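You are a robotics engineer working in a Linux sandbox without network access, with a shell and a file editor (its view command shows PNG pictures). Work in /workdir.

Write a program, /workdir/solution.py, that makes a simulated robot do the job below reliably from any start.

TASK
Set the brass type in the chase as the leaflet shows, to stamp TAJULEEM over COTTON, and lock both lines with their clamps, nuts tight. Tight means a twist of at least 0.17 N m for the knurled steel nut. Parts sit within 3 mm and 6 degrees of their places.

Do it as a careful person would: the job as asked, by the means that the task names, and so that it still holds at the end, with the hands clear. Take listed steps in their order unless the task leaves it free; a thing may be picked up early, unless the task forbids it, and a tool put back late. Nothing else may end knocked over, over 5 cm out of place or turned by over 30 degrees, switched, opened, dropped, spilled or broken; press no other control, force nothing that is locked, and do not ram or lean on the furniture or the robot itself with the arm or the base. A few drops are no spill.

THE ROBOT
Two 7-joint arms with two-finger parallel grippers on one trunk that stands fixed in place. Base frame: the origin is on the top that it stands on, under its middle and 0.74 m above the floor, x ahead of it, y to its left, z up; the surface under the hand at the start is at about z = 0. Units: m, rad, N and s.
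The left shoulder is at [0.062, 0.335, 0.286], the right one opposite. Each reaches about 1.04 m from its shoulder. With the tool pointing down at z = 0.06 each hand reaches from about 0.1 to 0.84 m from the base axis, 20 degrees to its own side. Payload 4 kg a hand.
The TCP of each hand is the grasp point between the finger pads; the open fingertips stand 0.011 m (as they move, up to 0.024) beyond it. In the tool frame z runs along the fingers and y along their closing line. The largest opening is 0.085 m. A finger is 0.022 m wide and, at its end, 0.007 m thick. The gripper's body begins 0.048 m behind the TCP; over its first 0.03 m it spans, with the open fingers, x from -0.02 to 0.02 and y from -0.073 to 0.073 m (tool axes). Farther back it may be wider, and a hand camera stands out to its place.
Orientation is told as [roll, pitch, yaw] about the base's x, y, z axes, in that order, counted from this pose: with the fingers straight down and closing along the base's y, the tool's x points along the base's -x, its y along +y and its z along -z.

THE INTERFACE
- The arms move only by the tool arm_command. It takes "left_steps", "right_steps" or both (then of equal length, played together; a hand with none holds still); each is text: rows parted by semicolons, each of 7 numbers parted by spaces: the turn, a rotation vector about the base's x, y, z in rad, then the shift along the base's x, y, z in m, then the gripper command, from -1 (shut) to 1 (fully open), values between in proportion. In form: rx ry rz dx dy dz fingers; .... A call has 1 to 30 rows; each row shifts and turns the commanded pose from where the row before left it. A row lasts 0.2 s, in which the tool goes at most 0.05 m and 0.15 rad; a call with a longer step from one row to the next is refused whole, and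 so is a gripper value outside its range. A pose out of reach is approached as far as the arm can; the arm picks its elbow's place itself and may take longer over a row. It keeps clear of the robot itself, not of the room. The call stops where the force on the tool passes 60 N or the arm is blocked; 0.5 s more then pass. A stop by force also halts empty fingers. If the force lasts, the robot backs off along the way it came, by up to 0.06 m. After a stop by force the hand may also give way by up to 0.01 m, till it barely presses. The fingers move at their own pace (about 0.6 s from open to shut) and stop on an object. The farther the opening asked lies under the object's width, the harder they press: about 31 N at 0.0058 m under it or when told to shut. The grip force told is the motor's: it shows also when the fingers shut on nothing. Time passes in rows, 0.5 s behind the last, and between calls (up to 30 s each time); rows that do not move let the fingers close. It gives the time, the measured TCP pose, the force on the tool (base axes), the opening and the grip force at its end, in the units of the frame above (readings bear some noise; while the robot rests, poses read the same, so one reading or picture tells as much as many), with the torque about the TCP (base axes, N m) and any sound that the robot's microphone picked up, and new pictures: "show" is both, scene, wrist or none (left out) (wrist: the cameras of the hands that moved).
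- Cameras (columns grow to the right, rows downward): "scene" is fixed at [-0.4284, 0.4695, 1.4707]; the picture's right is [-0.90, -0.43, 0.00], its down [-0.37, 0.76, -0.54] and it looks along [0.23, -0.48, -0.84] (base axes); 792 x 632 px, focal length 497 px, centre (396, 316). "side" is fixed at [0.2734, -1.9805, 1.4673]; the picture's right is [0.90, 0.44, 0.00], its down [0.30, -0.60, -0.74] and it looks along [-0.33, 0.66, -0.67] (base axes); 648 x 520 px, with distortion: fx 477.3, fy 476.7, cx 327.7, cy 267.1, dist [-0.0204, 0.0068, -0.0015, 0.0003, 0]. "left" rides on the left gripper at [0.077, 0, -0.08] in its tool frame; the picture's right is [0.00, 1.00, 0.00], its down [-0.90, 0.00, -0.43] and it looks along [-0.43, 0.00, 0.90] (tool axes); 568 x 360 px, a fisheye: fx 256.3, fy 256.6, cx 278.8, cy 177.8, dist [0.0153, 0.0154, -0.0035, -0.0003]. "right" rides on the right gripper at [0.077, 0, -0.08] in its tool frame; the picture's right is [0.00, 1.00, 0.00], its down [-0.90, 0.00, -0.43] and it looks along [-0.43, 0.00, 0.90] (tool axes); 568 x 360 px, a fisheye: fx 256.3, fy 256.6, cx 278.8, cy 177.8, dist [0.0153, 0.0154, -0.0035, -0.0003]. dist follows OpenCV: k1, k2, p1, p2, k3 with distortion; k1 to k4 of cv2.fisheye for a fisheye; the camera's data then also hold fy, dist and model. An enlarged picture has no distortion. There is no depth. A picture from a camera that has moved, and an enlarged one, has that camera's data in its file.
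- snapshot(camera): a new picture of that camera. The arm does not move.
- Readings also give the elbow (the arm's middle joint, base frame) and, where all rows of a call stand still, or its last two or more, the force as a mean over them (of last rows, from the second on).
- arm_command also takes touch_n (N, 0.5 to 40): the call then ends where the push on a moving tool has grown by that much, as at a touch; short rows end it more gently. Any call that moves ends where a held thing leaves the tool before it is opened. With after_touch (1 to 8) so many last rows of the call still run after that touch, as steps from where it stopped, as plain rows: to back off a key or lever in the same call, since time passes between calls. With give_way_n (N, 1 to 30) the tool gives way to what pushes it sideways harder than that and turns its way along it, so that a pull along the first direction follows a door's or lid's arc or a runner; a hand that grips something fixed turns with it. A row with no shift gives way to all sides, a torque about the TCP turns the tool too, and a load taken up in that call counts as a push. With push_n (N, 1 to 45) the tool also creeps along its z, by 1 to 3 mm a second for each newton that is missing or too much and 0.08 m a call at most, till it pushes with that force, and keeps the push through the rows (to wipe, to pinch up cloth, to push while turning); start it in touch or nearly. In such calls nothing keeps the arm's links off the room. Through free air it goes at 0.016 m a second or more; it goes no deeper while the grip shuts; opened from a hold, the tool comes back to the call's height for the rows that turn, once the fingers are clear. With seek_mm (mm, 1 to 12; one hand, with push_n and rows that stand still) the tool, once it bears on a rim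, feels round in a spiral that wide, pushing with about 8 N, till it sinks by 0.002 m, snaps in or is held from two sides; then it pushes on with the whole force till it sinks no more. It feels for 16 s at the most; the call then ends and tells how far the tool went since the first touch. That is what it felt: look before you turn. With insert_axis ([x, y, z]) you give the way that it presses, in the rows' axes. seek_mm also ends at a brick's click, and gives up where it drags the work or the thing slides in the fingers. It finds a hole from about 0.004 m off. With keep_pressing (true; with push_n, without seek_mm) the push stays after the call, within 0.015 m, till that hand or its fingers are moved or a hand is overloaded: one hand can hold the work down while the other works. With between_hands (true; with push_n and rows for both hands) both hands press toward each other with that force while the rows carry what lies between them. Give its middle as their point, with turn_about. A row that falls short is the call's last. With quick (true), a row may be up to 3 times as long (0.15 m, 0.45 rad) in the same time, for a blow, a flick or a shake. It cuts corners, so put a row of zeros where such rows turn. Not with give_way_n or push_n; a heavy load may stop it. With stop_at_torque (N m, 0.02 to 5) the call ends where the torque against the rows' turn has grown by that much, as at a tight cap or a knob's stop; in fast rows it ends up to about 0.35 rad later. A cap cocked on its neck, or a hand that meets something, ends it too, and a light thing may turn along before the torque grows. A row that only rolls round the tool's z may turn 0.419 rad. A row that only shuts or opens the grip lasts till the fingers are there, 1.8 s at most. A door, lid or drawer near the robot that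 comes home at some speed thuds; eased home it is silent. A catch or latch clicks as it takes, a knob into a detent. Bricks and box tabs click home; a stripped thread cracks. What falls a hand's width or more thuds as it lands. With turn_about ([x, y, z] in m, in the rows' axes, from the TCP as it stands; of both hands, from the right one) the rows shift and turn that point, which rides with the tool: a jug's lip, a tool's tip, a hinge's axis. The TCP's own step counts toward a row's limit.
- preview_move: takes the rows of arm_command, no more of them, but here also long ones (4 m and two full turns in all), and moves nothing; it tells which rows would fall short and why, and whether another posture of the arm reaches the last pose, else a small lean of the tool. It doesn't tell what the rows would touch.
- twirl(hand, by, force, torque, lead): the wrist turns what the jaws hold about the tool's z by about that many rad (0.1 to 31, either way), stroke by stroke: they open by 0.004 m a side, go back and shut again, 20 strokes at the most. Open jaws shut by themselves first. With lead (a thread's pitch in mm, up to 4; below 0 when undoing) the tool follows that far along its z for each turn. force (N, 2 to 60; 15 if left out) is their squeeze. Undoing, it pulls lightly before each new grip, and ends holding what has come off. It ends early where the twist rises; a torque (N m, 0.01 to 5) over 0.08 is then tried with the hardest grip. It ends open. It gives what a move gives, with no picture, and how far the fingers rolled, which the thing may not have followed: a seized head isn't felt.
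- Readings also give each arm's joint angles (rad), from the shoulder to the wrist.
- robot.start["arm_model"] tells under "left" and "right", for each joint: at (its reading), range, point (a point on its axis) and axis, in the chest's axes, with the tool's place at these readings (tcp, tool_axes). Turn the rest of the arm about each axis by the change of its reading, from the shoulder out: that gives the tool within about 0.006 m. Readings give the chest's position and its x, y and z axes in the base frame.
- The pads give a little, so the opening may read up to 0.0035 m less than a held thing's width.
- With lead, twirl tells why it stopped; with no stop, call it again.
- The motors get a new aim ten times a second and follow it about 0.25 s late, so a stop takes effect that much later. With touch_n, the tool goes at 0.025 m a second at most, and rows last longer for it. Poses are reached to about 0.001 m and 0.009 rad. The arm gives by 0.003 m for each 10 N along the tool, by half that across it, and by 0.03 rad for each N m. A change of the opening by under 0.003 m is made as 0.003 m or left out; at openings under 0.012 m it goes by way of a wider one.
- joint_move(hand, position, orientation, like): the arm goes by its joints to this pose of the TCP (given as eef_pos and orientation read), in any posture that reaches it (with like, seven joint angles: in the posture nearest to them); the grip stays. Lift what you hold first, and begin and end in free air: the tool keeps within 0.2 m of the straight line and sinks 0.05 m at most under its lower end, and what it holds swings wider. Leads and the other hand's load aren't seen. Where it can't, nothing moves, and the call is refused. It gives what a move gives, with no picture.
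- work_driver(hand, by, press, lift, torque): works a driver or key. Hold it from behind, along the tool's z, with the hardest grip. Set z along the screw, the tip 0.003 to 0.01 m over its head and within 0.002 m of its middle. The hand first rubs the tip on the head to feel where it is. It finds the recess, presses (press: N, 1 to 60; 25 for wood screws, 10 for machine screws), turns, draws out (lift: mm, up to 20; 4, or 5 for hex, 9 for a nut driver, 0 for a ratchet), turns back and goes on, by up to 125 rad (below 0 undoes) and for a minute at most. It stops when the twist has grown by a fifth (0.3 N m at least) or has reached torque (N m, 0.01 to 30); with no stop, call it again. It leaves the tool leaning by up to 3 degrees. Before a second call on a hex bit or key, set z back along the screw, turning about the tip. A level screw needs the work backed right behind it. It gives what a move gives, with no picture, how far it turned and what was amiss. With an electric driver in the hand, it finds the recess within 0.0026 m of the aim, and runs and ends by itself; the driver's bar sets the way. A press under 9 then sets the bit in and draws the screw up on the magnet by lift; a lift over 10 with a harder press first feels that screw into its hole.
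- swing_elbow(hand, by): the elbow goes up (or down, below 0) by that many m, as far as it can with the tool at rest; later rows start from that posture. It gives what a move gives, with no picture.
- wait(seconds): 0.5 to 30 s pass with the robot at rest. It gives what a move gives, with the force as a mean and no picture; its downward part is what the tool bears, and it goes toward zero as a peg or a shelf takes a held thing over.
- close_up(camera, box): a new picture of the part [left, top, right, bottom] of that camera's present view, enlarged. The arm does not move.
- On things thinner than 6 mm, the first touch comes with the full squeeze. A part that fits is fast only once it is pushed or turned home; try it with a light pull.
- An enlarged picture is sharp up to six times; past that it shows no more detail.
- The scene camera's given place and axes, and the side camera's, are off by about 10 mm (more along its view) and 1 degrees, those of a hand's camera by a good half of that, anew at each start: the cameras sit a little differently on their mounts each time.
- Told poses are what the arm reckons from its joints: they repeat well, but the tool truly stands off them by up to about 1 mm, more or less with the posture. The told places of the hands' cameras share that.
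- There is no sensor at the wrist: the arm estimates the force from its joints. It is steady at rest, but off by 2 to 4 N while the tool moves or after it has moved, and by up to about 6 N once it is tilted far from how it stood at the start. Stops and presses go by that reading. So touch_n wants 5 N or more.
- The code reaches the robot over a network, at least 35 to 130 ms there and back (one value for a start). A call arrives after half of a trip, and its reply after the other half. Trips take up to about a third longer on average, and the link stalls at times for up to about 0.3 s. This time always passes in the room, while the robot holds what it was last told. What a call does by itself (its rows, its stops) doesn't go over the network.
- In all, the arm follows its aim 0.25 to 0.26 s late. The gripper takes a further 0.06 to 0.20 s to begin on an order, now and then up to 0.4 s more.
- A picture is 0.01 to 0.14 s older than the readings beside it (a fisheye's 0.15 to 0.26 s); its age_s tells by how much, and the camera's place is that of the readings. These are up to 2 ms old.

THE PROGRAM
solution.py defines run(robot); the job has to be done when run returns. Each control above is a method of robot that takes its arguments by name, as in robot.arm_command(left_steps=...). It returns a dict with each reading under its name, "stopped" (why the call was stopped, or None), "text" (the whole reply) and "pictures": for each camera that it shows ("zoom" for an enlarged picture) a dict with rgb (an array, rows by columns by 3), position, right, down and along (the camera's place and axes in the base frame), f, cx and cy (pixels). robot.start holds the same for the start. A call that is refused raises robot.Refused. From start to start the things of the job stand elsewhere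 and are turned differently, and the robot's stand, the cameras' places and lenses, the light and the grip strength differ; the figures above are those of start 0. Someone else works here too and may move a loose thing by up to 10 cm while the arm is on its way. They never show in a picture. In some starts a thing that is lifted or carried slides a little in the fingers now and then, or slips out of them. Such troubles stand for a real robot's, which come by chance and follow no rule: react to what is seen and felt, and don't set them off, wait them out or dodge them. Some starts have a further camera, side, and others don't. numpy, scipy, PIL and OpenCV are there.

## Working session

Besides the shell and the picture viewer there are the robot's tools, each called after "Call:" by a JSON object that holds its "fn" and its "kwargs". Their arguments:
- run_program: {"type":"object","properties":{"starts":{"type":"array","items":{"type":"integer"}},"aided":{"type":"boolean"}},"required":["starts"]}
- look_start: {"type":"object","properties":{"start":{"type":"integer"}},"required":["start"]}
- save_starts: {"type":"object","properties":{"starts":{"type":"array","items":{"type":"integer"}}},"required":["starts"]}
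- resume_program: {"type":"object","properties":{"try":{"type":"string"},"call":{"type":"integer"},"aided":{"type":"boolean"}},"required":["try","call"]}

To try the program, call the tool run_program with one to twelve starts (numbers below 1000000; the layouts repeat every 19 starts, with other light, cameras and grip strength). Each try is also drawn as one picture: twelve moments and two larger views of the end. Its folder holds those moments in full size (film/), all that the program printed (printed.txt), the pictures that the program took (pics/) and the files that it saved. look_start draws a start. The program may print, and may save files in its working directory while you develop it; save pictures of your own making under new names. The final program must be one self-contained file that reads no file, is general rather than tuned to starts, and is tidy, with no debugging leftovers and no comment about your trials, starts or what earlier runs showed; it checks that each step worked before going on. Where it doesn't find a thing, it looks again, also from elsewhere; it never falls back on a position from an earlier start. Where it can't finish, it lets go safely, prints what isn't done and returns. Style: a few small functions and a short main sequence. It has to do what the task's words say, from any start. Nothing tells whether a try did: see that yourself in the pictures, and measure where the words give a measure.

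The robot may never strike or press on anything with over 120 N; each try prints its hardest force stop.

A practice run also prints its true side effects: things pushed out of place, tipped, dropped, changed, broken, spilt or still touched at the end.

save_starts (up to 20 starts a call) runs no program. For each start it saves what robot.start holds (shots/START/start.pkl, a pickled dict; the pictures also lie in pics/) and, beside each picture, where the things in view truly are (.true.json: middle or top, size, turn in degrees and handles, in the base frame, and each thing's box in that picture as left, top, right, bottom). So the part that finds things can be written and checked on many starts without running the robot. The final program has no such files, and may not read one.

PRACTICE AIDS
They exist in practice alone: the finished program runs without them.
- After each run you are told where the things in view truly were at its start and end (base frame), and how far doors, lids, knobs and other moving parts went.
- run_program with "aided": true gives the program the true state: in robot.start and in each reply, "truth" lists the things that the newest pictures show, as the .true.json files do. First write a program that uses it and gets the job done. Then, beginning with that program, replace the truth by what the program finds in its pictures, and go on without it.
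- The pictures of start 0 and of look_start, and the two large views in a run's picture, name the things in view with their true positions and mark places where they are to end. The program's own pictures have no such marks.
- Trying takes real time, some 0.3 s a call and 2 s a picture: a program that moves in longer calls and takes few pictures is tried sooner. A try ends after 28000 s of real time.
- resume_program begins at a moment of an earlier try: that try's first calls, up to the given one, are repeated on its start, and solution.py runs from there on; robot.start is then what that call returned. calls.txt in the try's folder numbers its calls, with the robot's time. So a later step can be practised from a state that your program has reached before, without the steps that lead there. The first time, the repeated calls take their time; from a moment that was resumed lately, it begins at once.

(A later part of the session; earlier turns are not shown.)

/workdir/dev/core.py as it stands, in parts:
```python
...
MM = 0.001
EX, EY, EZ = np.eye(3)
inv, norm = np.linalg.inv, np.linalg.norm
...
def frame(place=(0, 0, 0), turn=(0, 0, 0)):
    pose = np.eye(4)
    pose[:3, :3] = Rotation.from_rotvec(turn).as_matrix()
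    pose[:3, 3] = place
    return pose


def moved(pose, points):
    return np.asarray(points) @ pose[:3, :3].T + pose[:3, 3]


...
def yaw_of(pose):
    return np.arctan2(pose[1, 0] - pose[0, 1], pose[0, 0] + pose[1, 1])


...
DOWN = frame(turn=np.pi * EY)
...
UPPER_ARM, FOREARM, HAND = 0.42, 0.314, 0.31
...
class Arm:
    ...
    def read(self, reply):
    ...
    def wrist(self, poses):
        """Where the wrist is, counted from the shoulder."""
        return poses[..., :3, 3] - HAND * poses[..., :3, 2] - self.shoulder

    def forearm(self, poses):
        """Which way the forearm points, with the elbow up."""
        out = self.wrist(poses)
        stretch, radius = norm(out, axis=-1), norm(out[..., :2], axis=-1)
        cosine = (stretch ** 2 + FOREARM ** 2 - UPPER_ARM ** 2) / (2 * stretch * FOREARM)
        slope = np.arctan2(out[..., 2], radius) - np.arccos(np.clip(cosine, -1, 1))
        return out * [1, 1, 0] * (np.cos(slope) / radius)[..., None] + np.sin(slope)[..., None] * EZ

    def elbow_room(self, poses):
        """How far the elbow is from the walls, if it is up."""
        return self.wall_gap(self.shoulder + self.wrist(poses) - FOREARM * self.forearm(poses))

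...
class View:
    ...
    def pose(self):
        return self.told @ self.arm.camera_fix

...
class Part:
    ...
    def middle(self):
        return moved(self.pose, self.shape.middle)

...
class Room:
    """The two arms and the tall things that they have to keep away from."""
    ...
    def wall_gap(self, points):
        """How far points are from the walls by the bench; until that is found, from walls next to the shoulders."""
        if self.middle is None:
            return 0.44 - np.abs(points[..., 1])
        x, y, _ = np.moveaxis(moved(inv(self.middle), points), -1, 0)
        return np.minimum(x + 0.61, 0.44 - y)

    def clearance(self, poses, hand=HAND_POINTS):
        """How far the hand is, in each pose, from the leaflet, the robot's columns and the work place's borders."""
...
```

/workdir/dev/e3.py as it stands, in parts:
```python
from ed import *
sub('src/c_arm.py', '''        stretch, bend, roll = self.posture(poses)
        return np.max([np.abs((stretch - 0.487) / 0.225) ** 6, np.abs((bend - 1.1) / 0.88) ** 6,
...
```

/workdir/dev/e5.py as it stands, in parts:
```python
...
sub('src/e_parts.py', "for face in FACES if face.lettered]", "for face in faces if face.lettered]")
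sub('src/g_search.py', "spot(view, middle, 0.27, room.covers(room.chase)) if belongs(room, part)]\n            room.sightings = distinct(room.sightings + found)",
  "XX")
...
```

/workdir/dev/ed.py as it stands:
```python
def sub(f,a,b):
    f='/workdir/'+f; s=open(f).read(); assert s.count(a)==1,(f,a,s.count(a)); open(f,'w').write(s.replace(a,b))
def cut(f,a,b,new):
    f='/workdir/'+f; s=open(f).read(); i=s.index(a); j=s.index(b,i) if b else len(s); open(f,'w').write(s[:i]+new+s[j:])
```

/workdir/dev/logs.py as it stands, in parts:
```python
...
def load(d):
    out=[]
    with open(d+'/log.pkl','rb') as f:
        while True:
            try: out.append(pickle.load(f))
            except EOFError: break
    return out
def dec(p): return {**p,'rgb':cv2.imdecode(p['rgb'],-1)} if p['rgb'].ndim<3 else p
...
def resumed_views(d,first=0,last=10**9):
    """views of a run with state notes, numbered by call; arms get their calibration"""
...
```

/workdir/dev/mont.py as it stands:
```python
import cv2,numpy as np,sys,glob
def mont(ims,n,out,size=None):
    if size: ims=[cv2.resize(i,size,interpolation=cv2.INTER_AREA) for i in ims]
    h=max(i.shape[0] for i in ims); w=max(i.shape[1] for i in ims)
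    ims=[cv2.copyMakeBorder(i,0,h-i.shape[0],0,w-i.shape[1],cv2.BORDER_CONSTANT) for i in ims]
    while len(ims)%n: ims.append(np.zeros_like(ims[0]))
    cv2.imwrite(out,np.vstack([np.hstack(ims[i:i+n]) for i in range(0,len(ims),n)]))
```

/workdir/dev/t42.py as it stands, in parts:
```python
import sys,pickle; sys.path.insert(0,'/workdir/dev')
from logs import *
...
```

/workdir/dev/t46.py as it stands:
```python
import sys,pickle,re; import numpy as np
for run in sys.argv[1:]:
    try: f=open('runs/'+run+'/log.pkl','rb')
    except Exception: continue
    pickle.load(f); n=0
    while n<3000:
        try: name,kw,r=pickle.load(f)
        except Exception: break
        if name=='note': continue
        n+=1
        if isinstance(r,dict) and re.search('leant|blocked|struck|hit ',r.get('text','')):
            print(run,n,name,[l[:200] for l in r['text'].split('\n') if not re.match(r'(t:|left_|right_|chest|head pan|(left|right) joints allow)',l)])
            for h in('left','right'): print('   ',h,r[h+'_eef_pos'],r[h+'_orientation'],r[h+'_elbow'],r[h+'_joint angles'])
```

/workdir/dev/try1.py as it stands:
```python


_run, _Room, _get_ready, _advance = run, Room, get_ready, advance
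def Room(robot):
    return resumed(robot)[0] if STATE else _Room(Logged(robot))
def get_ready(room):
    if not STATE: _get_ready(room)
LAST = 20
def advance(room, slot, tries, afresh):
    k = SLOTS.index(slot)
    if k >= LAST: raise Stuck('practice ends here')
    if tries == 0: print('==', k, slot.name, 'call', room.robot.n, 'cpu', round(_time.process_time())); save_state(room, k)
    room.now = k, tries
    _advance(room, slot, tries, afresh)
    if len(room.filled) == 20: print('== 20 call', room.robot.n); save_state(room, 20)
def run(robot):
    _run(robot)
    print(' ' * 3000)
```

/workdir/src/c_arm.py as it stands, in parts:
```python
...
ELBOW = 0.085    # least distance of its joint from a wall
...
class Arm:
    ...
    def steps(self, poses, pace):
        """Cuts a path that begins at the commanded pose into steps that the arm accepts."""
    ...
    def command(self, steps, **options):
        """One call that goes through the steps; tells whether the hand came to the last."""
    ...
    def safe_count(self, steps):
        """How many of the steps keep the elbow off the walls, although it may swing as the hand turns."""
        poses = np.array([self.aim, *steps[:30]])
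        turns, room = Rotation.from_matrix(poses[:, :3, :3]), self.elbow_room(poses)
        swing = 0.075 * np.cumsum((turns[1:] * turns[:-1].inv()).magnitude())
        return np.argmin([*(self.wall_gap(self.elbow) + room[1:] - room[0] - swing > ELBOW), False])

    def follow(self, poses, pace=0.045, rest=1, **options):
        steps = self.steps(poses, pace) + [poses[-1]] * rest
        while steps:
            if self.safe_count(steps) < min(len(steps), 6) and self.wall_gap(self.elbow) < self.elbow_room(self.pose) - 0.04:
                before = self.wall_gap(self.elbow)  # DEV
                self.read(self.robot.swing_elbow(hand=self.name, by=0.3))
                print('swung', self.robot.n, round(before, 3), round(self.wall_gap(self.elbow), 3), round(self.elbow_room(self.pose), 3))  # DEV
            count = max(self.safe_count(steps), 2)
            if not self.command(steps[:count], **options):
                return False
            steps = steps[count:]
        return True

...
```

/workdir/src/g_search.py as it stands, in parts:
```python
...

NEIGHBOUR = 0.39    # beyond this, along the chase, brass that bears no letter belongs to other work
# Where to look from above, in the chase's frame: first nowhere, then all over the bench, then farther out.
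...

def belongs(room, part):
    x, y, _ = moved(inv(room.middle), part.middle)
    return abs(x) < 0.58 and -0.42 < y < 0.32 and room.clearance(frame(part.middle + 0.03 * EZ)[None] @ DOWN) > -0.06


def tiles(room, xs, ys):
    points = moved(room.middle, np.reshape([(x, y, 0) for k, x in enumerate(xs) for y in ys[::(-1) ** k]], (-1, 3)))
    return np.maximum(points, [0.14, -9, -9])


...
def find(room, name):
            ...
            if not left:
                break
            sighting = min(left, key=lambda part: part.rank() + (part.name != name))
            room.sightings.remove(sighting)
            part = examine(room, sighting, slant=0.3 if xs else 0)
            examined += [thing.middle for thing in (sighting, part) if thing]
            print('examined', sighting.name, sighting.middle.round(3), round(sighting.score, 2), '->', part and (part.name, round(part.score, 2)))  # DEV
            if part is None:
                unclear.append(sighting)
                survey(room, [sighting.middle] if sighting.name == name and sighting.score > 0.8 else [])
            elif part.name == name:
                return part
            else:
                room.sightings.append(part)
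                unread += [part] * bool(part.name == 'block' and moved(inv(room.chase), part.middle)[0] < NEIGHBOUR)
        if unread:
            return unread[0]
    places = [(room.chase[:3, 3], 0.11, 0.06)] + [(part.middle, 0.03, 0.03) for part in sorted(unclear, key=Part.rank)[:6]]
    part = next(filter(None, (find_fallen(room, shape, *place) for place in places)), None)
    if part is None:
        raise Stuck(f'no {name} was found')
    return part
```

View /workdir/m1.png

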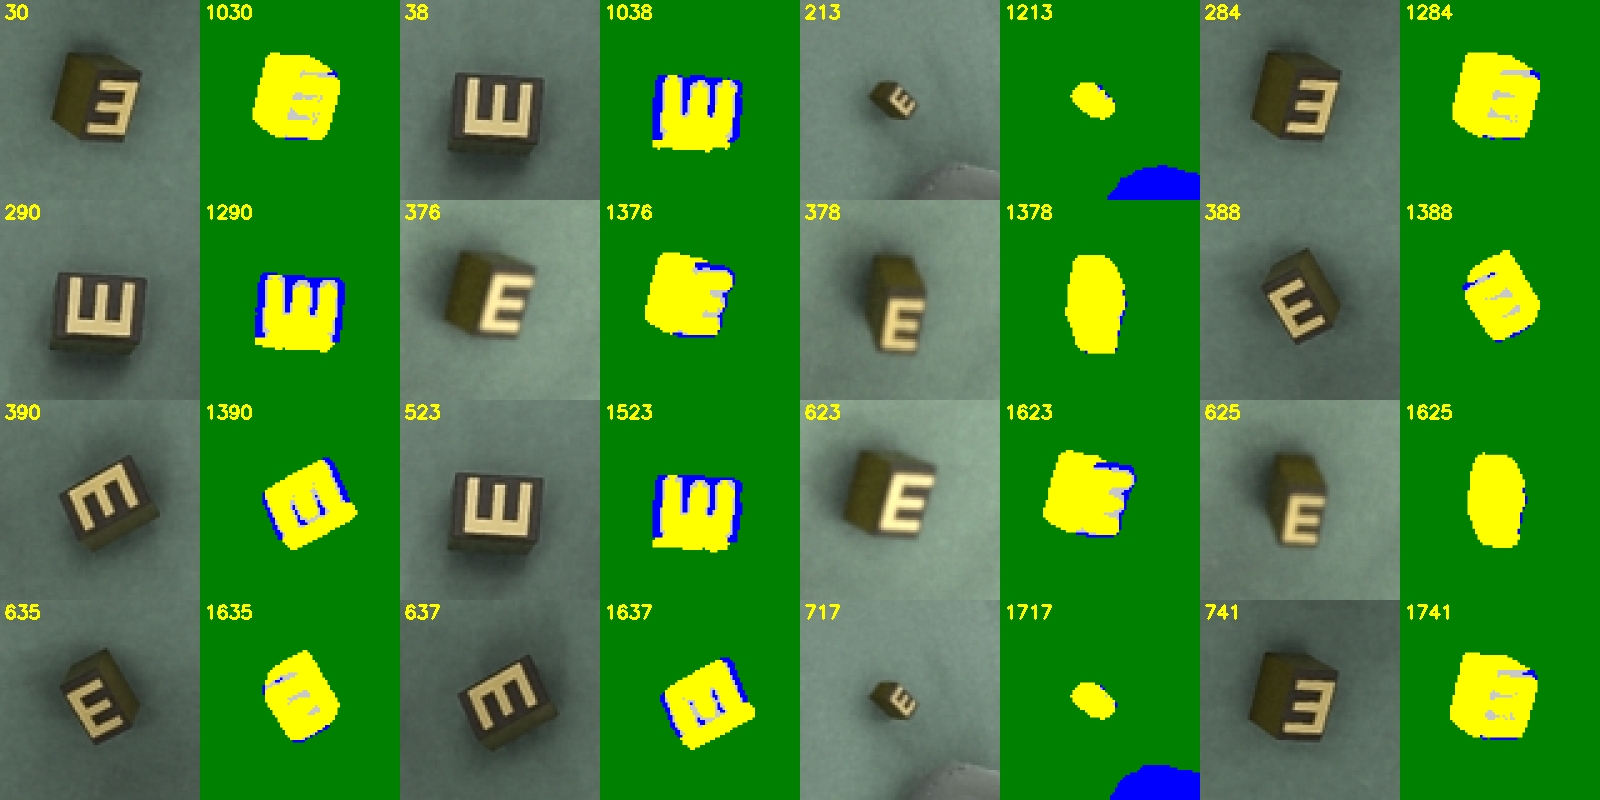

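```bash
cd /workdir; cat > /tmp/e.py <<'E'
import sys; sys.path.insert(0,'/workdir/dev')
from ed import *
sub('src/g_search.py','''def belongs(room, part):
    x, y, _ = moved(inv(room.middle), part.middle)
    return abs(x) < 0.58 and -0.42 < y < 0.32 and room.clearance(frame(part.middle + 0.03 * EZ)[None] @ DOWN) > -0.06
''','''def belongs(room, part):
    """Whether a sighting is on the bench, rather than on a leaflet or on the robot."""
    x, y, _ = moved(inv(room.middle), part.middle)
    return abs(x) < 0.58 and -0.42 < y < 0.32 and room.clearance(frame(part.middle)[None], 0.06 * EZ[None])[0] > -0.01


def on_own_side(room, part):
    return moved(inv(room.chase), part.middle)[0] < NEIGHBOUR
''')
sub('src/g_search.py','''                unclear.append(sighting)
''','''                unclear += [sighting] * bool(on_own_side(room, sighting))
''')
sub('src/g_search.py','''bool(part.name == 'block' and moved(inv(room.chase), part.middle)[0] < NEIGHBOUR)''','''bool(part.name == 'block' and on_own_side(room, part))''')
sub('src/g_search.py','''beyond this, along the chase, brass that bears no letter belongs to other work''','''beyond this, along the chase, a thing that isn't clearly known belongs to other work''')
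E
python3 /tmp/e.py; cat dev/t42.py; python3 dev/t42.py 051_start115 676 700 | cut -c1-260
```

```text
import sys,pickle; sys.path.insert(0,'/workdir/dev')
from logs import *
d='runs/'+sys.argv[1]; a,b=int(sys.argv[2]),int(sys.argv[3]); n=0; C=None
with open(d+'/log.pkl','rb') as f:
    pickle.load(f)
    while n<b:
        name,kw,r=pickle.load(f)
        if name=='note':
            if r[0]=='state': C=r[3]['room'][2]
            continue
        n+=1
        if n>=a and name=='arm_command' and isinstance(r,dict):
            h='left' if 'left_steps' in kw else 'right'; rows=np.array([x.split() for x in kw[h+'_steps'].split(';')],float)
            print(n,h[0],len(rows),'cmd',(rows[:,3:6].sum(0)*1e3).round(1),rows[:,2].sum().round(2),rows[-1,6].round(2),'|',(moved(inv(C),r[h+'_eef_pos'])*1e3).round(1),round(r[h+'_orientation'][2],2),'w',round(r[h+'_grip_width']*1e3,1),np.round(r[h+'_contact_force']),round(r[h+'_wrist_torque'][2],2),r['stopped'] or '',[l[:90] for l in r['text'].split('\n') if 'reach' in l or 'sound' in l or 'left the' in l] or '')
        elif n>=a: print(n,name)
676 l 2 cmd [  0.    0.  -13.7] 0.0 -1.0 | [-43.7  26.4  44.8] -3.14 w 21.3 [-1.  0. -1.] -0.03  
677 l 2 cmd [ 0.   0.  -1.2] 0.0 -1.0 | [-43.5  26.3  44.4] -3.14 w 21.3 [-2.  1.  1.] -0.05  
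678 l 2 cmd [ 0.   0.  -1.2] 0.0 -1.0 | [-43.5  26.3  44.4] -3.14 w 21.3 [-2.  1.  3.] -0.04  
679 l 1 cmd [0. 0. 0.] 0.0 -0.26 | [-43.5  26.3  44.3] -3.14 w 31.2 [-2.  1.  0.] -0.04  
680 l 3 cmd [-0.1  0.  36.7] 0.0 -0.26 | [-43.5  26.9  79.6] -3.14 w 31.2 [-2. -1.  0.] -0.08  
681 close_up
682 close_up
683 l 17 cmd [-150.2   68.5   23.6] 1.57 1.0 | [-193.7   95.8  103.5] -1.57 w 85.3 [-2.  1.  0.] -0.01  
684 close_up
685 snapshot
686 swing_elbow
687 l 5 cmd [142.6  38.4 158.1] -0.44 1.0 | [-51.1 133.8 262. ] -2.0 w 85.3 [-2.  0.  0.] -0.07  
688 l 2 cmd [55.3 25.2 61.9] -0.17 1.0 | [  5.  158.7 324.1] -2.17 w 85.3 [-2.  1. -0.] -0.09  
689 l 2 cmd [52.  30.5 62.4] -0.16 1.0 | [ 55.8 184.6 382.6] -2.34 w 85.3 [-1.  1.  1.] -0.14  
690 swing_elbow
691 l 2 cmd [47.4 34.6 63.9] -0.16 1.0 | [ 65.1 190.3 393. ] -2.37 w 85.3 [-2.  1.  0.] -0.09 stopped in row 2 (left hand): the arm was blocked (upper arm on something outside); the commanded pose is now the measured one 
692 l 2 cmd [ 51.1 -31.4  17.3] 0.0 1.0 | [116.7 159.  411.2] -2.37 w 85.3 [-0.  1. -0.] -0.22  
693 l 2 cmd [ 0.   0.  38.7] 0.0 1.0 | [116.7 158.9 450. ] -2.37 w 85.3 [-2.  1.  0.] -0.12  
694 joint_move
695 l 2 cmd [-22.1 -17.3 -41. ] -0.19 1.0 | [190.1 312.3 618.7] 2.79 w 85.3 [-1.  2.  1.] -0.11  
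696 l 2 cmd [-15. -19. -41.] -0.2 1.0 | [175.3 293.6 576.9] 2.49 w 85.3 [-1.  1.  1.] -0.02  
697 l 2 cmd [-17.3 -20.7 -41. ] -0.21 1.0 | [158.1 273.3 536.3] 2.25 w 85.3 [-1.  1. -0.] -0.02  
698 l 2 cmd [-20.9 -21.7 -41. ] -0.22 1.0 | [137.  251.5 495.3] 2.01 w 85.3 [-0.  2.  1.] -0.21  
699 l 2 cmd [-24.9 -22.  -41. ] -0.22 1.0 | [112.7 229.1 453.8] 1.79 w 85.3 [ 0.  1. -0.] 0.01  
700 l 2 cmd [-27.6 -21.9 -41. ] -0.23 1.0 | [ 85.1 207.3 412.6] 1.56 w 85.3 [-2.  2.  0.] -0.06  
```

```bash
cd /workdir; cat > dev/t52.py <<'E'
import sys; sys.path.insert(0,'/workdir/dev')
from logs import *
def walk(run,a,b):
    f=open('runs/'+run+'/log.pkl','rb'); s=pickle.load(f)[2]; s['pictures']={c:dec(p) for c,p in s['pictures'].items()}
    room=Room(types.SimpleNamespace(start=s)); n=0
    while n<b:
        try: name,kw,r=pickle.load(f)
        except Exception: break
        if name=='note':
            if r[0]=='state': room.middle,room.leaflet,room.chase=r[3]['room']
            continue
        n+=1
        if isinstance(r,dict) and 'left_elbow' in r:
            for x in room.arms: x.read(r)
            if n>=a: yield n,name,kw,r,room
if __name__=='__main__':
  for n,name,kw,r,room in walk(sys.argv[1],int(sys.argv[2]),int(sys.argv[3])):
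    a=room.arms[0]; w=a.wrist(a.pose); top=a.shoulder+w-FOREARM*a.forearm(a.pose)
    print(n,name[:5],'tcp',a.pose[:3,3].round(2),'wrist',w.round(2),'elbow',(a.elbow-a.shoulder).round(3),'top',(top-a.shoulder).round(3),'gap %.3f %.3f'%(room.wall_gap(a.elbow),a.elbow_room(a.pose)),np.round(a.joints,2))
  print(a.shoulder,room.middle[:2,3],yaw_of(room.middle))
E
python3 dev/t52.py 051_start115 680 704 | cut -c1-230; python3 dev/t47.py $(cd runs; ls -d 045* 048* 051*)
```

```text
680 arm_c tcp [0.33 0.03 0.08] wrist [ 0.26 -0.3   0.1 ] elbow [ 0.036 -0.277  0.319] top [ 0.143 -0.164  0.359] gap 0.347 0.273 [ 1.46  0.7   0.93  2.01 -0.77  0.83 -0.09]
683 arm_c tcp [0.18 0.1  0.1 ] wrist [ 0.11 -0.23  0.13] elbow [-0.144 -0.256  0.306] top [ 0.049 -0.1    0.405] gap 0.167 0.209 [ 2.13  0.74  1.57  2.42 -0.94  0.98 -1.47]
686 swing tcp [0.18 0.1  0.1 ] wrist [ 0.11 -0.24  0.13] elbow [ 0.004 -0.129  0.402] top [ 0.049 -0.101  0.405] gap 0.238 0.210 [ 1.58  0.29  0.59  2.4  -0.33  0.52 -2.29]
687 arm_c tcp [0.32 0.14 0.26] wrist [ 0.19 -0.2   0.28] elbow [0.006 0.018 0.42 ] top [-0.007  0.007  0.42 ] gap 0.091 0.102 [ 1.56 -0.06  0.74  2.09  0.25  0.96 -2.07]
688 arm_c tcp [0.37 0.16 0.33] wrist [ 0.22 -0.17  0.33] elbow [0.007 0.048 0.417] top [-0.021  0.017  0.419] gap 0.061 0.092 [ 1.57 -0.14  0.83  1.94  0.35  1.08 -1.82]
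689 arm_c tcp [0.42 0.19 0.38] wrist [ 0.24 -0.15  0.38] elbow [0.005 0.055 0.416] top [-0.023  0.014  0.419] gap 0.054 0.094 [ 1.55 -0.15  0.88  1.78  0.4   1.17 -1.52]
690 swing tcp [0.42 0.19 0.38] wrist [ 0.24 -0.15  0.38] elbow [0.005 0.055 0.416] top [-0.023  0.014  0.419] gap 0.054 0.094 [ 1.55 -0.15  0.87  1.78  0.41  1.17 -1.53]
691 arm_c tcp [0.43 0.2  0.39] wrist [ 0.24 -0.15  0.39] elbow [0.006 0.054 0.416] top [-0.023  0.014  0.419] gap 0.055 0.095 [ 1.56 -0.15  0.89  1.76  0.43  1.18 -1.48]
692 arm_c tcp [0.49 0.16 0.41] wrist [ 0.3  -0.18  0.41] elbow [ 0.012 -0.047  0.418] top [ 0.028 -0.017  0.419] gap 0.156 0.126 [ 1.47  0.09  1.06  1.56  0.13  1.17 -1.18]
693 arm_c tcp [0.49 0.16 0.45] wrist [ 0.3  -0.18  0.45] elbow [ 0.013 -0.046  0.418] top [ 0.028 -0.017  0.419] gap 0.155 0.126 [ 1.45  0.09  1.05  1.44  0.12  1.28 -1.16]
694 joint tcp [0.58 0.34 0.66] wrist [0.3  0.   0.59] elbow [ 0.037 -0.003  0.419] top [0.037 0.    0.418] gap 0.112 0.109 [ 0.1   0.09  0.15  0.91 -0.05  1.36  0.04]
695 arm_c tcp [0.56 0.32 0.62] wrist [ 0.29 -0.02  0.56] elbow [ 0.005 -0.     0.421] top [ 0.007 -0.     0.42 ] gap 0.109 0.109 [0.14 0.01 0.1  1.1  0.02 1.28 0.23]
696 arm_c tcp [0.54 0.3  0.58] wrist [ 0.29 -0.04  0.53] elbow [-0.005  0.001  0.421] top [-0.005  0.001  0.42 ] gap 0.108 0.108 [ 0.17 -0.01  0.06  1.23  0.07  1.25  0.42]
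697 arm_c tcp [0.53 0.28 0.54] wrist [ 0.28 -0.06  0.5 ] elbow [-0.014  0.003  0.42 ] top [-0.015  0.003  0.42 ] gap 0.106 0.106 [ 0.2  -0.04  0.03  1.35  0.1   1.21  0.61]
698 arm_c tcp [0.51 0.26 0.5 ] wrist [ 0.28 -0.08  0.47] elbow [-0.024  0.006  0.42 ] top [-0.023  0.006  0.419] gap 0.103 0.102 [ 0.24 -0.06 -0.01  1.47  0.14  1.17  0.79]
699 arm_c tcp [0.48 0.23 0.45] wrist [ 0.27 -0.1   0.44] elbow [-0.027  0.008  0.42 ] top [-0.026  0.01   0.419] gap 0.101 0.099 [ 0.28 -0.07 -0.05  1.58  0.16  1.14  0.96]
700 arm_c tcp [0.45 0.21 0.41] wrist [ 0.25 -0.12  0.41] elbow [-0.03   0.011  0.419] top [-0.029  0.014  0.419] gap 0.098 0.095 [ 0.32 -0.08 -0.09  1.69  0.19  1.1   1.12]
701 arm_c tcp [0.42 0.19 0.37] wrist [ 0.24 -0.14  0.37] elbow [-0.03   0.012  0.419] top [-0.027  0.016  0.419] gap 0.097 0.093 [ 0.37 -0.08 -0.13  1.8   0.2   1.07  1.27]
702 arm_c tcp [0.39 0.17 0.33] wrist [ 0.23 -0.16  0.34] elbow [-0.024  0.011  0.42 ] top [-0.02   0.015  0.419] gap 0.098 0.094 [ 0.42 -0.06 -0.17  1.89  0.2   1.03  1.43]
703 arm_c tcp [0.36 0.15 0.29] wrist [ 0.21 -0.18  0.3 ] elbow [-0.015  0.008  0.42 ] top [-0.013  0.011  0.42 ] gap 0.101 0.098 [ 0.47 -0.04 -0.2   1.99  0.19  0.97  1.59]
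704 arm_c tcp [0.18 0.1  0.09] wrist [ 0.12 -0.24  0.11] elbow [ 0.118 -0.099  0.393] top [ 0.062 -0.122  0.397] gap 0.208 0.231 [ 0.71  0.37 -0.47  2.39  0.37  0.44  2.18]
[0.0614 0.3353 0.2858] [0.36  0.004] 0.0
045_start13 acr shoulder [0.06  0.335 0.286] mid [0.348 0.18 ] min gap 0.256 n<.08: 0 at 333 swing 0.06 yaw 0.0 [0.19 0.47 0.03]
045_start14 end shoulder [0.062 0.335 0.286] mid [ 0.368 -0.004] min gap 0.042 n<.08: 3 at 1312 swing 0.62 yaw 2.3 [0.34 0.13 0.16]
045_start16 acr shoulder [0.058 0.335 0.286] mid [0.344 0.18 ] min gap 0.200 n<.08: 0 at 1019 swing 1.00 yaw -1.0 [0.21 0.37 0.28]
045_start17 acr shoulder [0.06  0.335 0.286] mid [0.352 0.078] min gap 0.146 n<.08: 0 at 484 swing 0.33 yaw -0.0 [0.34 0.59 0.09]
045_start18 acr shoulder [0.064 0.334 0.286] mid [0.354 0.084] min gap 0.239 n<.08: 0 at 457 swing 0.20 yaw 0.0 [0.24 0.42 0.03]
045_start34 end shoulder [0.062 0.335 0.286] mid [ 0.356 -0.004] min gap 0.094 n<.08: 0 at 684 swing 0.05 yaw 0.0 [0.58 0.33 0.66]
048_start14 end shoulder [0.062 0.335 0.286] mid [ 0.368 -0.004] min gap 0.096 n<.08: 0 at 566 swing -0.01 yaw 0.2 [0.44 0.22 0.37]
051_start115 end shoulder [0.061 0.335 0.286] mid [0.36  0.004] min gap 0.054 n<.08: 5 at 689 swing 0.18 yaw -0.2 [0.42 0.19 0.38]
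051_start117 acr shoulder [0.061 0.335 0.286] mid [ 0.352 -0.124] min gap 0.132 n<.08: 0 at 370 swing -0.04 yaw -0.0 [0.1  0.06 0.3 ]
051_start122 acr shoulder [0.059 0.335 0.286] mid [ 0.356 -0.104] min gap 0.096 n<.08: 0 at 955 swing 0.66 yaw 0.6 [0.28 0.1  0.39]
051_start128 end shoulder [0.061 0.335 0.286] mid [0.374 0.008] min gap 0.091 n<.08: 0 at 22 swing 0.10 yaw -1.0 [0.53 0.25 0.52]
051_start129 end shoulder [0.061 0.335 0.286] mid [0.368 0.   ] min gap 0.083 n<.08: 0 at 504 swing 0.03 yaw -0.1 [0.42 0.16 0.4 ]
051_start131 acr shoulder [0.061 0.335 0.286] mid [0.36  0.078] min gap 0.240 n<.08: 0 at 218 swing 0.46 yaw -0.0 [0.46 0.31 0.11]
6423 938 [-1.1  -0.45 -0.22 -0.18 -0.08  0.13  0.84] [-0.646 -0.152 -0.066 -0.026  0.05   0.182  0.307]
swing [-0.94 -0.35 -0.07  0.35  0.85  0.99  1.33]
```

```bash
cd /workdir; cat > /tmp/e.py <<'E'
import sys; sys.path.insert(0,'/workdir/dev')
from ed import *
sub('src/c_arm.py','''        return np.argmin([*(self.wall_gap(self.elbow) + room[1:] - room[0] - swing > ELBOW), False])
''','''        return np.argmin([*(self.wall_gap(self.elbow) - 2 * np.maximum(room[0] - room[1:], 0) - swing > ELBOW), False])
''')
sub('src/c_arm.py','''    def follow(self, poses, pace=0.045, rest=1, **options):
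''','''    def follow(self, poses, pace=0.045, rest=1, **options):
        """Goes along a path, but no farther than the elbow has room; tells whether the hand came to the end."""
''')
sub('src/c_arm.py','''            count = max(self.safe_count(steps), 2)
            if not self.command(steps[:count], **options):
                return False
''','''            count, least = max(self.safe_count(steps), 1), min(self.wall_gap(self.elbow), ELBOW) - 4 * MM
            if not self.command(steps[:count], **options) or self.wall_gap(self.elbow) < least:
                if self.wall_gap(self.elbow) < least: print('elbow stop', self.robot.n, round(self.wall_gap(self.elbow), 3))  # DEV
                return False
''')
E
python3 /tmp/e.py; grep -n '^==' runs/051_start115/printed.txt | tail -8; cat dev/state.py; cat dev/build.sh
```

```text
123:== 13 O call 564 cpu 77
131:== 14 N call 593 cpu 79
139:== 15 spacer call 621 cpu 82
147:== 16 clamp call 650 cpu 85
155:== 17 clamp call 682 cpu 88
165:== 18 nut call 747 cpu 90
192:== 19 nut call 934 cpu 92
219:== 20 call 1121
# usage: state.py run k  -> appends STATE for slot k to solution.py, prints the call number
import sys,pickle,base64,zlib
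f=open(f'/workdir/runs/{sys.argv[1]}/log.pkl','rb'); k=int(sys.argv[2]); got=None
while True:
    try: name,kw,r=pickle.load(f)
    except EOFError: break
    if name=='note' and r[0]=='state' and r[2]==k: got=r[1:]; break
open('/workdir/solution.py','a').write(f'\nSTATE = {base64.b64encode(zlib.compress(pickle.dumps(got)))!r}\n'); print('call',got[0])
#!/bin/bash
# usage: build.sh [tail]  -> core.py (clean) and solution.py (clean + dev tail)
cd /workdir
cat src/*.py > dev/core.py
if [ -n "$1" ]; then cat dev/core.py dev/logger.py dev/$1 > solution.py; else cp dev/core.py solution.py; fi
python3 -m py_compile solution.py && wc -l dev/core.py
```

```bash
cd /workdir; cat > /tmp/e.py <<'E'
import sys; sys.path.insert(0,'/workdir/dev')
from ed import *
sub('src/c_arm.py','''        steps = self.steps(poses, pace) + [poses[-1]] * rest
''','''        steps, least = self.steps(poses, pace) + [poses[-1]] * rest, min(self.wall_gap(self.elbow), ELBOW) - 4 * MM
''')
sub('src/c_arm.py','''            count, least = max(self.safe_count(steps), 1), min(self.wall_gap(self.elbow), ELBOW) - 4 * MM
''','''            count = max(self.safe_count(steps), 1)
''')
E
python3 /tmp/e.py; dev/build.sh try1.py; python3 dev/state.py 051_start115 17; echo 'LAST = 18' >> solution.py
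```

```text
1847 dev/core.py
call 682
```

Call:
{"fn": "resume_program", "kwargs": {"try": "051_start115", "call": 682}}

```text
start 115: the program ran to its end; ended at 977 s after 89 calls; force stops 0; side effects: none; picture: runs/052_start115/film.png
truly, at the start (base frame, m): brass t letter middle [0.263, -0.104, 0.012], turned -68.0 degrees; brass a letter middle [0.733, -0.13, 0.012], turned -79.0 degrees; brass j letter middle [0.192, 0.074, 0.012], turned 24.0 degrees; brass u letter middle [0.643, -0.029, 0.02], turned -76.0 degrees; brass l letter middle [0.388, -0.139, 0.012], turned 62.0 degrees; brass e letter middle [0.515, -0.116, 0.012], turned 152.0 degrees; brass e letter middle [0.535, -0.272, 0.012], turned 68.0 degrees; brass m letter middle [0.095, -0.101, 0.012], turned -169.0 degrees; blue wedge clamp middle [0.173, 0.181, 0.01], turned 109.0 degrees; blank spacer middle [0.275, -0.205, 0.01], turned 127.0 degrees; brass c letter middle [0.046, -0.137, 0.012], turned 147.0 degrees; brass o letter middle [0.438, -0.115, 0.012], turned 144.0 degrees; brass t letter middle [0.161, -0.097, 0.011], turned 6.0 degrees; brass t letter middle [0.249, 0.081, 0.012], turned -10.0 degrees; brass o letter middle [0.131, -0.189, 0.012], turned -163.0 degrees; brass n letter middle [0.669, 0.074, 0.012], turned 91.0 degrees
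truly, at the end (base frame, m): brass t letter middle [0.449, 0.031, 0.02], turned 0.0 degrees; brass a letter middle [0.434, 0.031, 0.02], turned 0.0 degrees; brass j letter middle [0.42, 0.031, 0.02], turned 0.0 degrees; brass u letter middle [0.407, 0.031, 0.02], turned 0.0 degrees; brass l letter middle [0.393, 0.031, 0.02], turned 0.0 degrees; brass e letter middle [0.38, 0.031, 0.02], turned 0.0 degrees; brass e letter middle [0.367, 0.031, 0.02], turned 0.0 degrees; brass m letter middle [0.35, 0.031, 0.02], turned 0.0 degrees; blue wedge clamp middle [0.312, -0.021, 0.018], turned 0.0 degrees; blank spacer middle [0.451, -0.021, 0.018], turned -180.0 degrees; brass c letter middle [0.438, -0.021, 0.02], turned 0.0 degrees; brass o letter middle [0.376, -0.021, 0.02], turned -180.0 degrees; brass t letter middle [0.392, -0.021, 0.02], turned 0.0 degrees; brass t letter middle [0.406, -0.021, 0.02], turned 0.0 degrees; brass o letter middle [0.422, -0.021, 0.02], turned 0.0 degrees; brass n letter middle [0.36, -0.021, 0.02], turned 0.0 degrees
```

```bash
cd /workdir; grep -v '^ *$' runs/052_start115/printed.txt | cut -c1-150; python3 dev/t46.py 052_start115; cat > dev/t53.py <<'E'
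import sys; sys.path.insert(0,'/workdir/dev')
from logs import *
L=load('runs/'+sys.argv[1]); room,_=resumed_views('runs/'+sys.argv[1],0,0); a=room.arms[0]; n=0
for name,kw,r in L[1:]:
    if name=='note': continue
    n+=1
    if isinstance(r,dict) and 'left_elbow' in r and n<=int(sys.argv[2]):
        a.read(r); print(n,name[:5],len(kw.get('left_steps','').split(';')),'tcp',a.pose[:3,3].round(2),'gap %.3f %.3f'%(room.wall_gap(a.elbow),a.elbow_room(a.pose)),np.round(a.joints[:3],2))
E
python3 dev/t53.py 052_start115 40
```

```text
== 17 clamp call 682 cpu 1
swung 687 0.168 0.239 0.21
elbow stop 692 0.077
examined clamp [0.175 0.177 0.014] 0.83 -> ('clamp', np.float64(0.82))
take right 2.49 seen 0.85 [0.1 0.3 0.1]
gripped 21.3 20.8 [0.0003 0.0001 0.0002]
aim 0.77 [-0.   0.5  0.3] [-0.   0.5 -0.4] chase 0.66 [0.4 0.6 0.2] [0.02 0.08 0.03]
  stud [ 0.1  0.1 15.3] [-1.6 -2.7 -0.5]
  floor [0.3 0.  0.6] [-2.1 -2.   5. ]
sits clamp 0.78 [0.4 0.  0.9] [ 0.2  0.7 -0.1]
Stopped, as practice ends here. Not done: nut, nut
1 arm_c 10 tcp [0.22 0.08 0.15] gap 0.210 0.188 [2.04 0.6  1.52]
2 arm_c 7 tcp [0.18 0.1  0.1 ] gap 0.168 0.210 [2.13 0.74 1.57]
5 swing 1 tcp [0.18 0.1  0.1 ] gap 0.239 0.210 [1.59 0.29 0.6 ]
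6 arm_c 2 tcp [0.23 0.11 0.17] gap 0.166 0.148 [1.63 0.11 0.72]
7 arm_c 1 tcp [0.26 0.12 0.2 ] gap 0.137 0.128 [1.62 0.04 0.74]
8 arm_c 1 tcp [0.29 0.13 0.23] gap 0.111 0.112 [ 1.59 -0.02  0.74]
9 arm_c 1 tcp [0.32 0.14 0.26] gap 0.091 0.102 [ 1.57 -0.07  0.75]
10 arm_c 1 tcp [0.35 0.15 0.29] gap 0.077 0.096 [ 1.54 -0.1   0.76]
11 arm_c 1 tcp [0.38 0.12 0.29] gap 0.139 0.126 [1.5  0.05 0.82]
12 arm_c 5 tcp [0.39 0.11 0.45] gap 0.132 0.124 [1.45 0.04 0.78]
13 joint 1 tcp [0.58 0.34 0.66] gap 0.111 0.109 [0.06 0.09 0.1 ]
14 arm_c 2 tcp [0.56 0.32 0.62] gap 0.109 0.109 [0.09 0.02 0.05]
15 arm_c 2 tcp [0.54 0.3  0.58] gap 0.108 0.108 [ 0.12 -0.01  0.01]
16 arm_c 1 tcp [0.54 0.29 0.56] gap 0.107 0.107 [ 0.14 -0.02  0.  ]
17 arm_c 1 tcp [0.53 0.28 0.54] gap 0.106 0.106 [ 0.15 -0.04 -0.02]
18 arm_c 1 tcp [0.52 0.27 0.52] gap 0.106 0.105 [ 0.17 -0.04 -0.04]
19 arm_c 1 tcp [0.51 0.26 0.5 ] gap 0.105 0.103 [ 0.19 -0.05 -0.05]
20 arm_c 1 tcp [0.49 0.25 0.48] gap 0.103 0.101 [ 0.21 -0.06 -0.08]
21 arm_c 1 tcp [0.48 0.23 0.45] gap 0.102 0.099 [ 0.23 -0.06 -0.09]
22 arm_c 1 tcp [0.47 0.22 0.44] gap 0.101 0.097 [ 0.26 -0.07 -0.11]
23 arm_c 1 tcp [0.45 0.21 0.41] gap 0.100 0.095 [ 0.28 -0.08 -0.13]
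24 arm_c 1 tcp [0.44 0.2  0.39] gap 0.100 0.094 [ 0.3  -0.07 -0.15]
25 arm_c 1 tcp [0.42 0.19 0.37] gap 0.099 0.094 [ 0.33 -0.07 -0.17]
26 arm_c 1 tcp [0.41 0.18 0.35] gap 0.099 0.094 [ 0.35 -0.06 -0.19]
27 arm_c 1 tcp [0.39 0.17 0.33] gap 0.099 0.094 [ 0.38 -0.06 -0.22]
28 arm_c 1 tcp [0.37 0.16 0.31] gap 0.101 0.096 [ 0.4  -0.05 -0.23]
29 arm_c 1 tcp [0.36 0.15 0.29] gap 0.103 0.100 [ 0.43 -0.03 -0.26]
30 arm_c 1 tcp [0.34 0.15 0.27] gap 0.105 0.103 [ 0.45 -0.02 -0.28]
31 arm_c 1 tcp [0.32 0.14 0.25] gap 0.109 0.110 [ 0.48  0.01 -0.3 ]
32 arm_c 2 tcp [0.28 0.12 0.21] gap 0.121 0.126 [ 0.52  0.06 -0.36]
33 arm_c 3 tcp [0.23 0.11 0.15] gap 0.150 0.169 [ 0.54  0.2  -0.52]
34 arm_c 5 tcp [0.18 0.1  0.09] gap 0.205 0.232 [ 0.65  0.39 -0.56]
37 arm_c 2 tcp [0.21 0.11 0.13] gap 0.165 0.188 [ 0.55  0.27 -0.56]
38 arm_c 1 tcp [0.23 0.11 0.15] gap 0.149 0.168 [ 0.51  0.2  -0.55]
39 arm_c 1 tcp [0.25 0.11 0.17] gap 0.138 0.153 [ 0.49  0.16 -0.52]
40 arm_c 1 tcp [0.27 0.12 0.19] gap 0.128 0.140 [ 0.46  0.11 -0.49]
```

```bash
cd /workdir; sed -n 689,694p runs/051_start115/calls.txt | cut -c1-250; ls runs/051_start115; dev/build.sh try1.py
```

```text
689 889.1 s arm_command
690 890.0 s swing_elbow
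691 891.0 s arm_command
692 892.0 s arm_command
693 892.9 s arm_command
694 897.5 s joint_move
calls.txt
film
film.png
log.pkl
pics
printed.txt
solution.py
1847 dev/core.py
```

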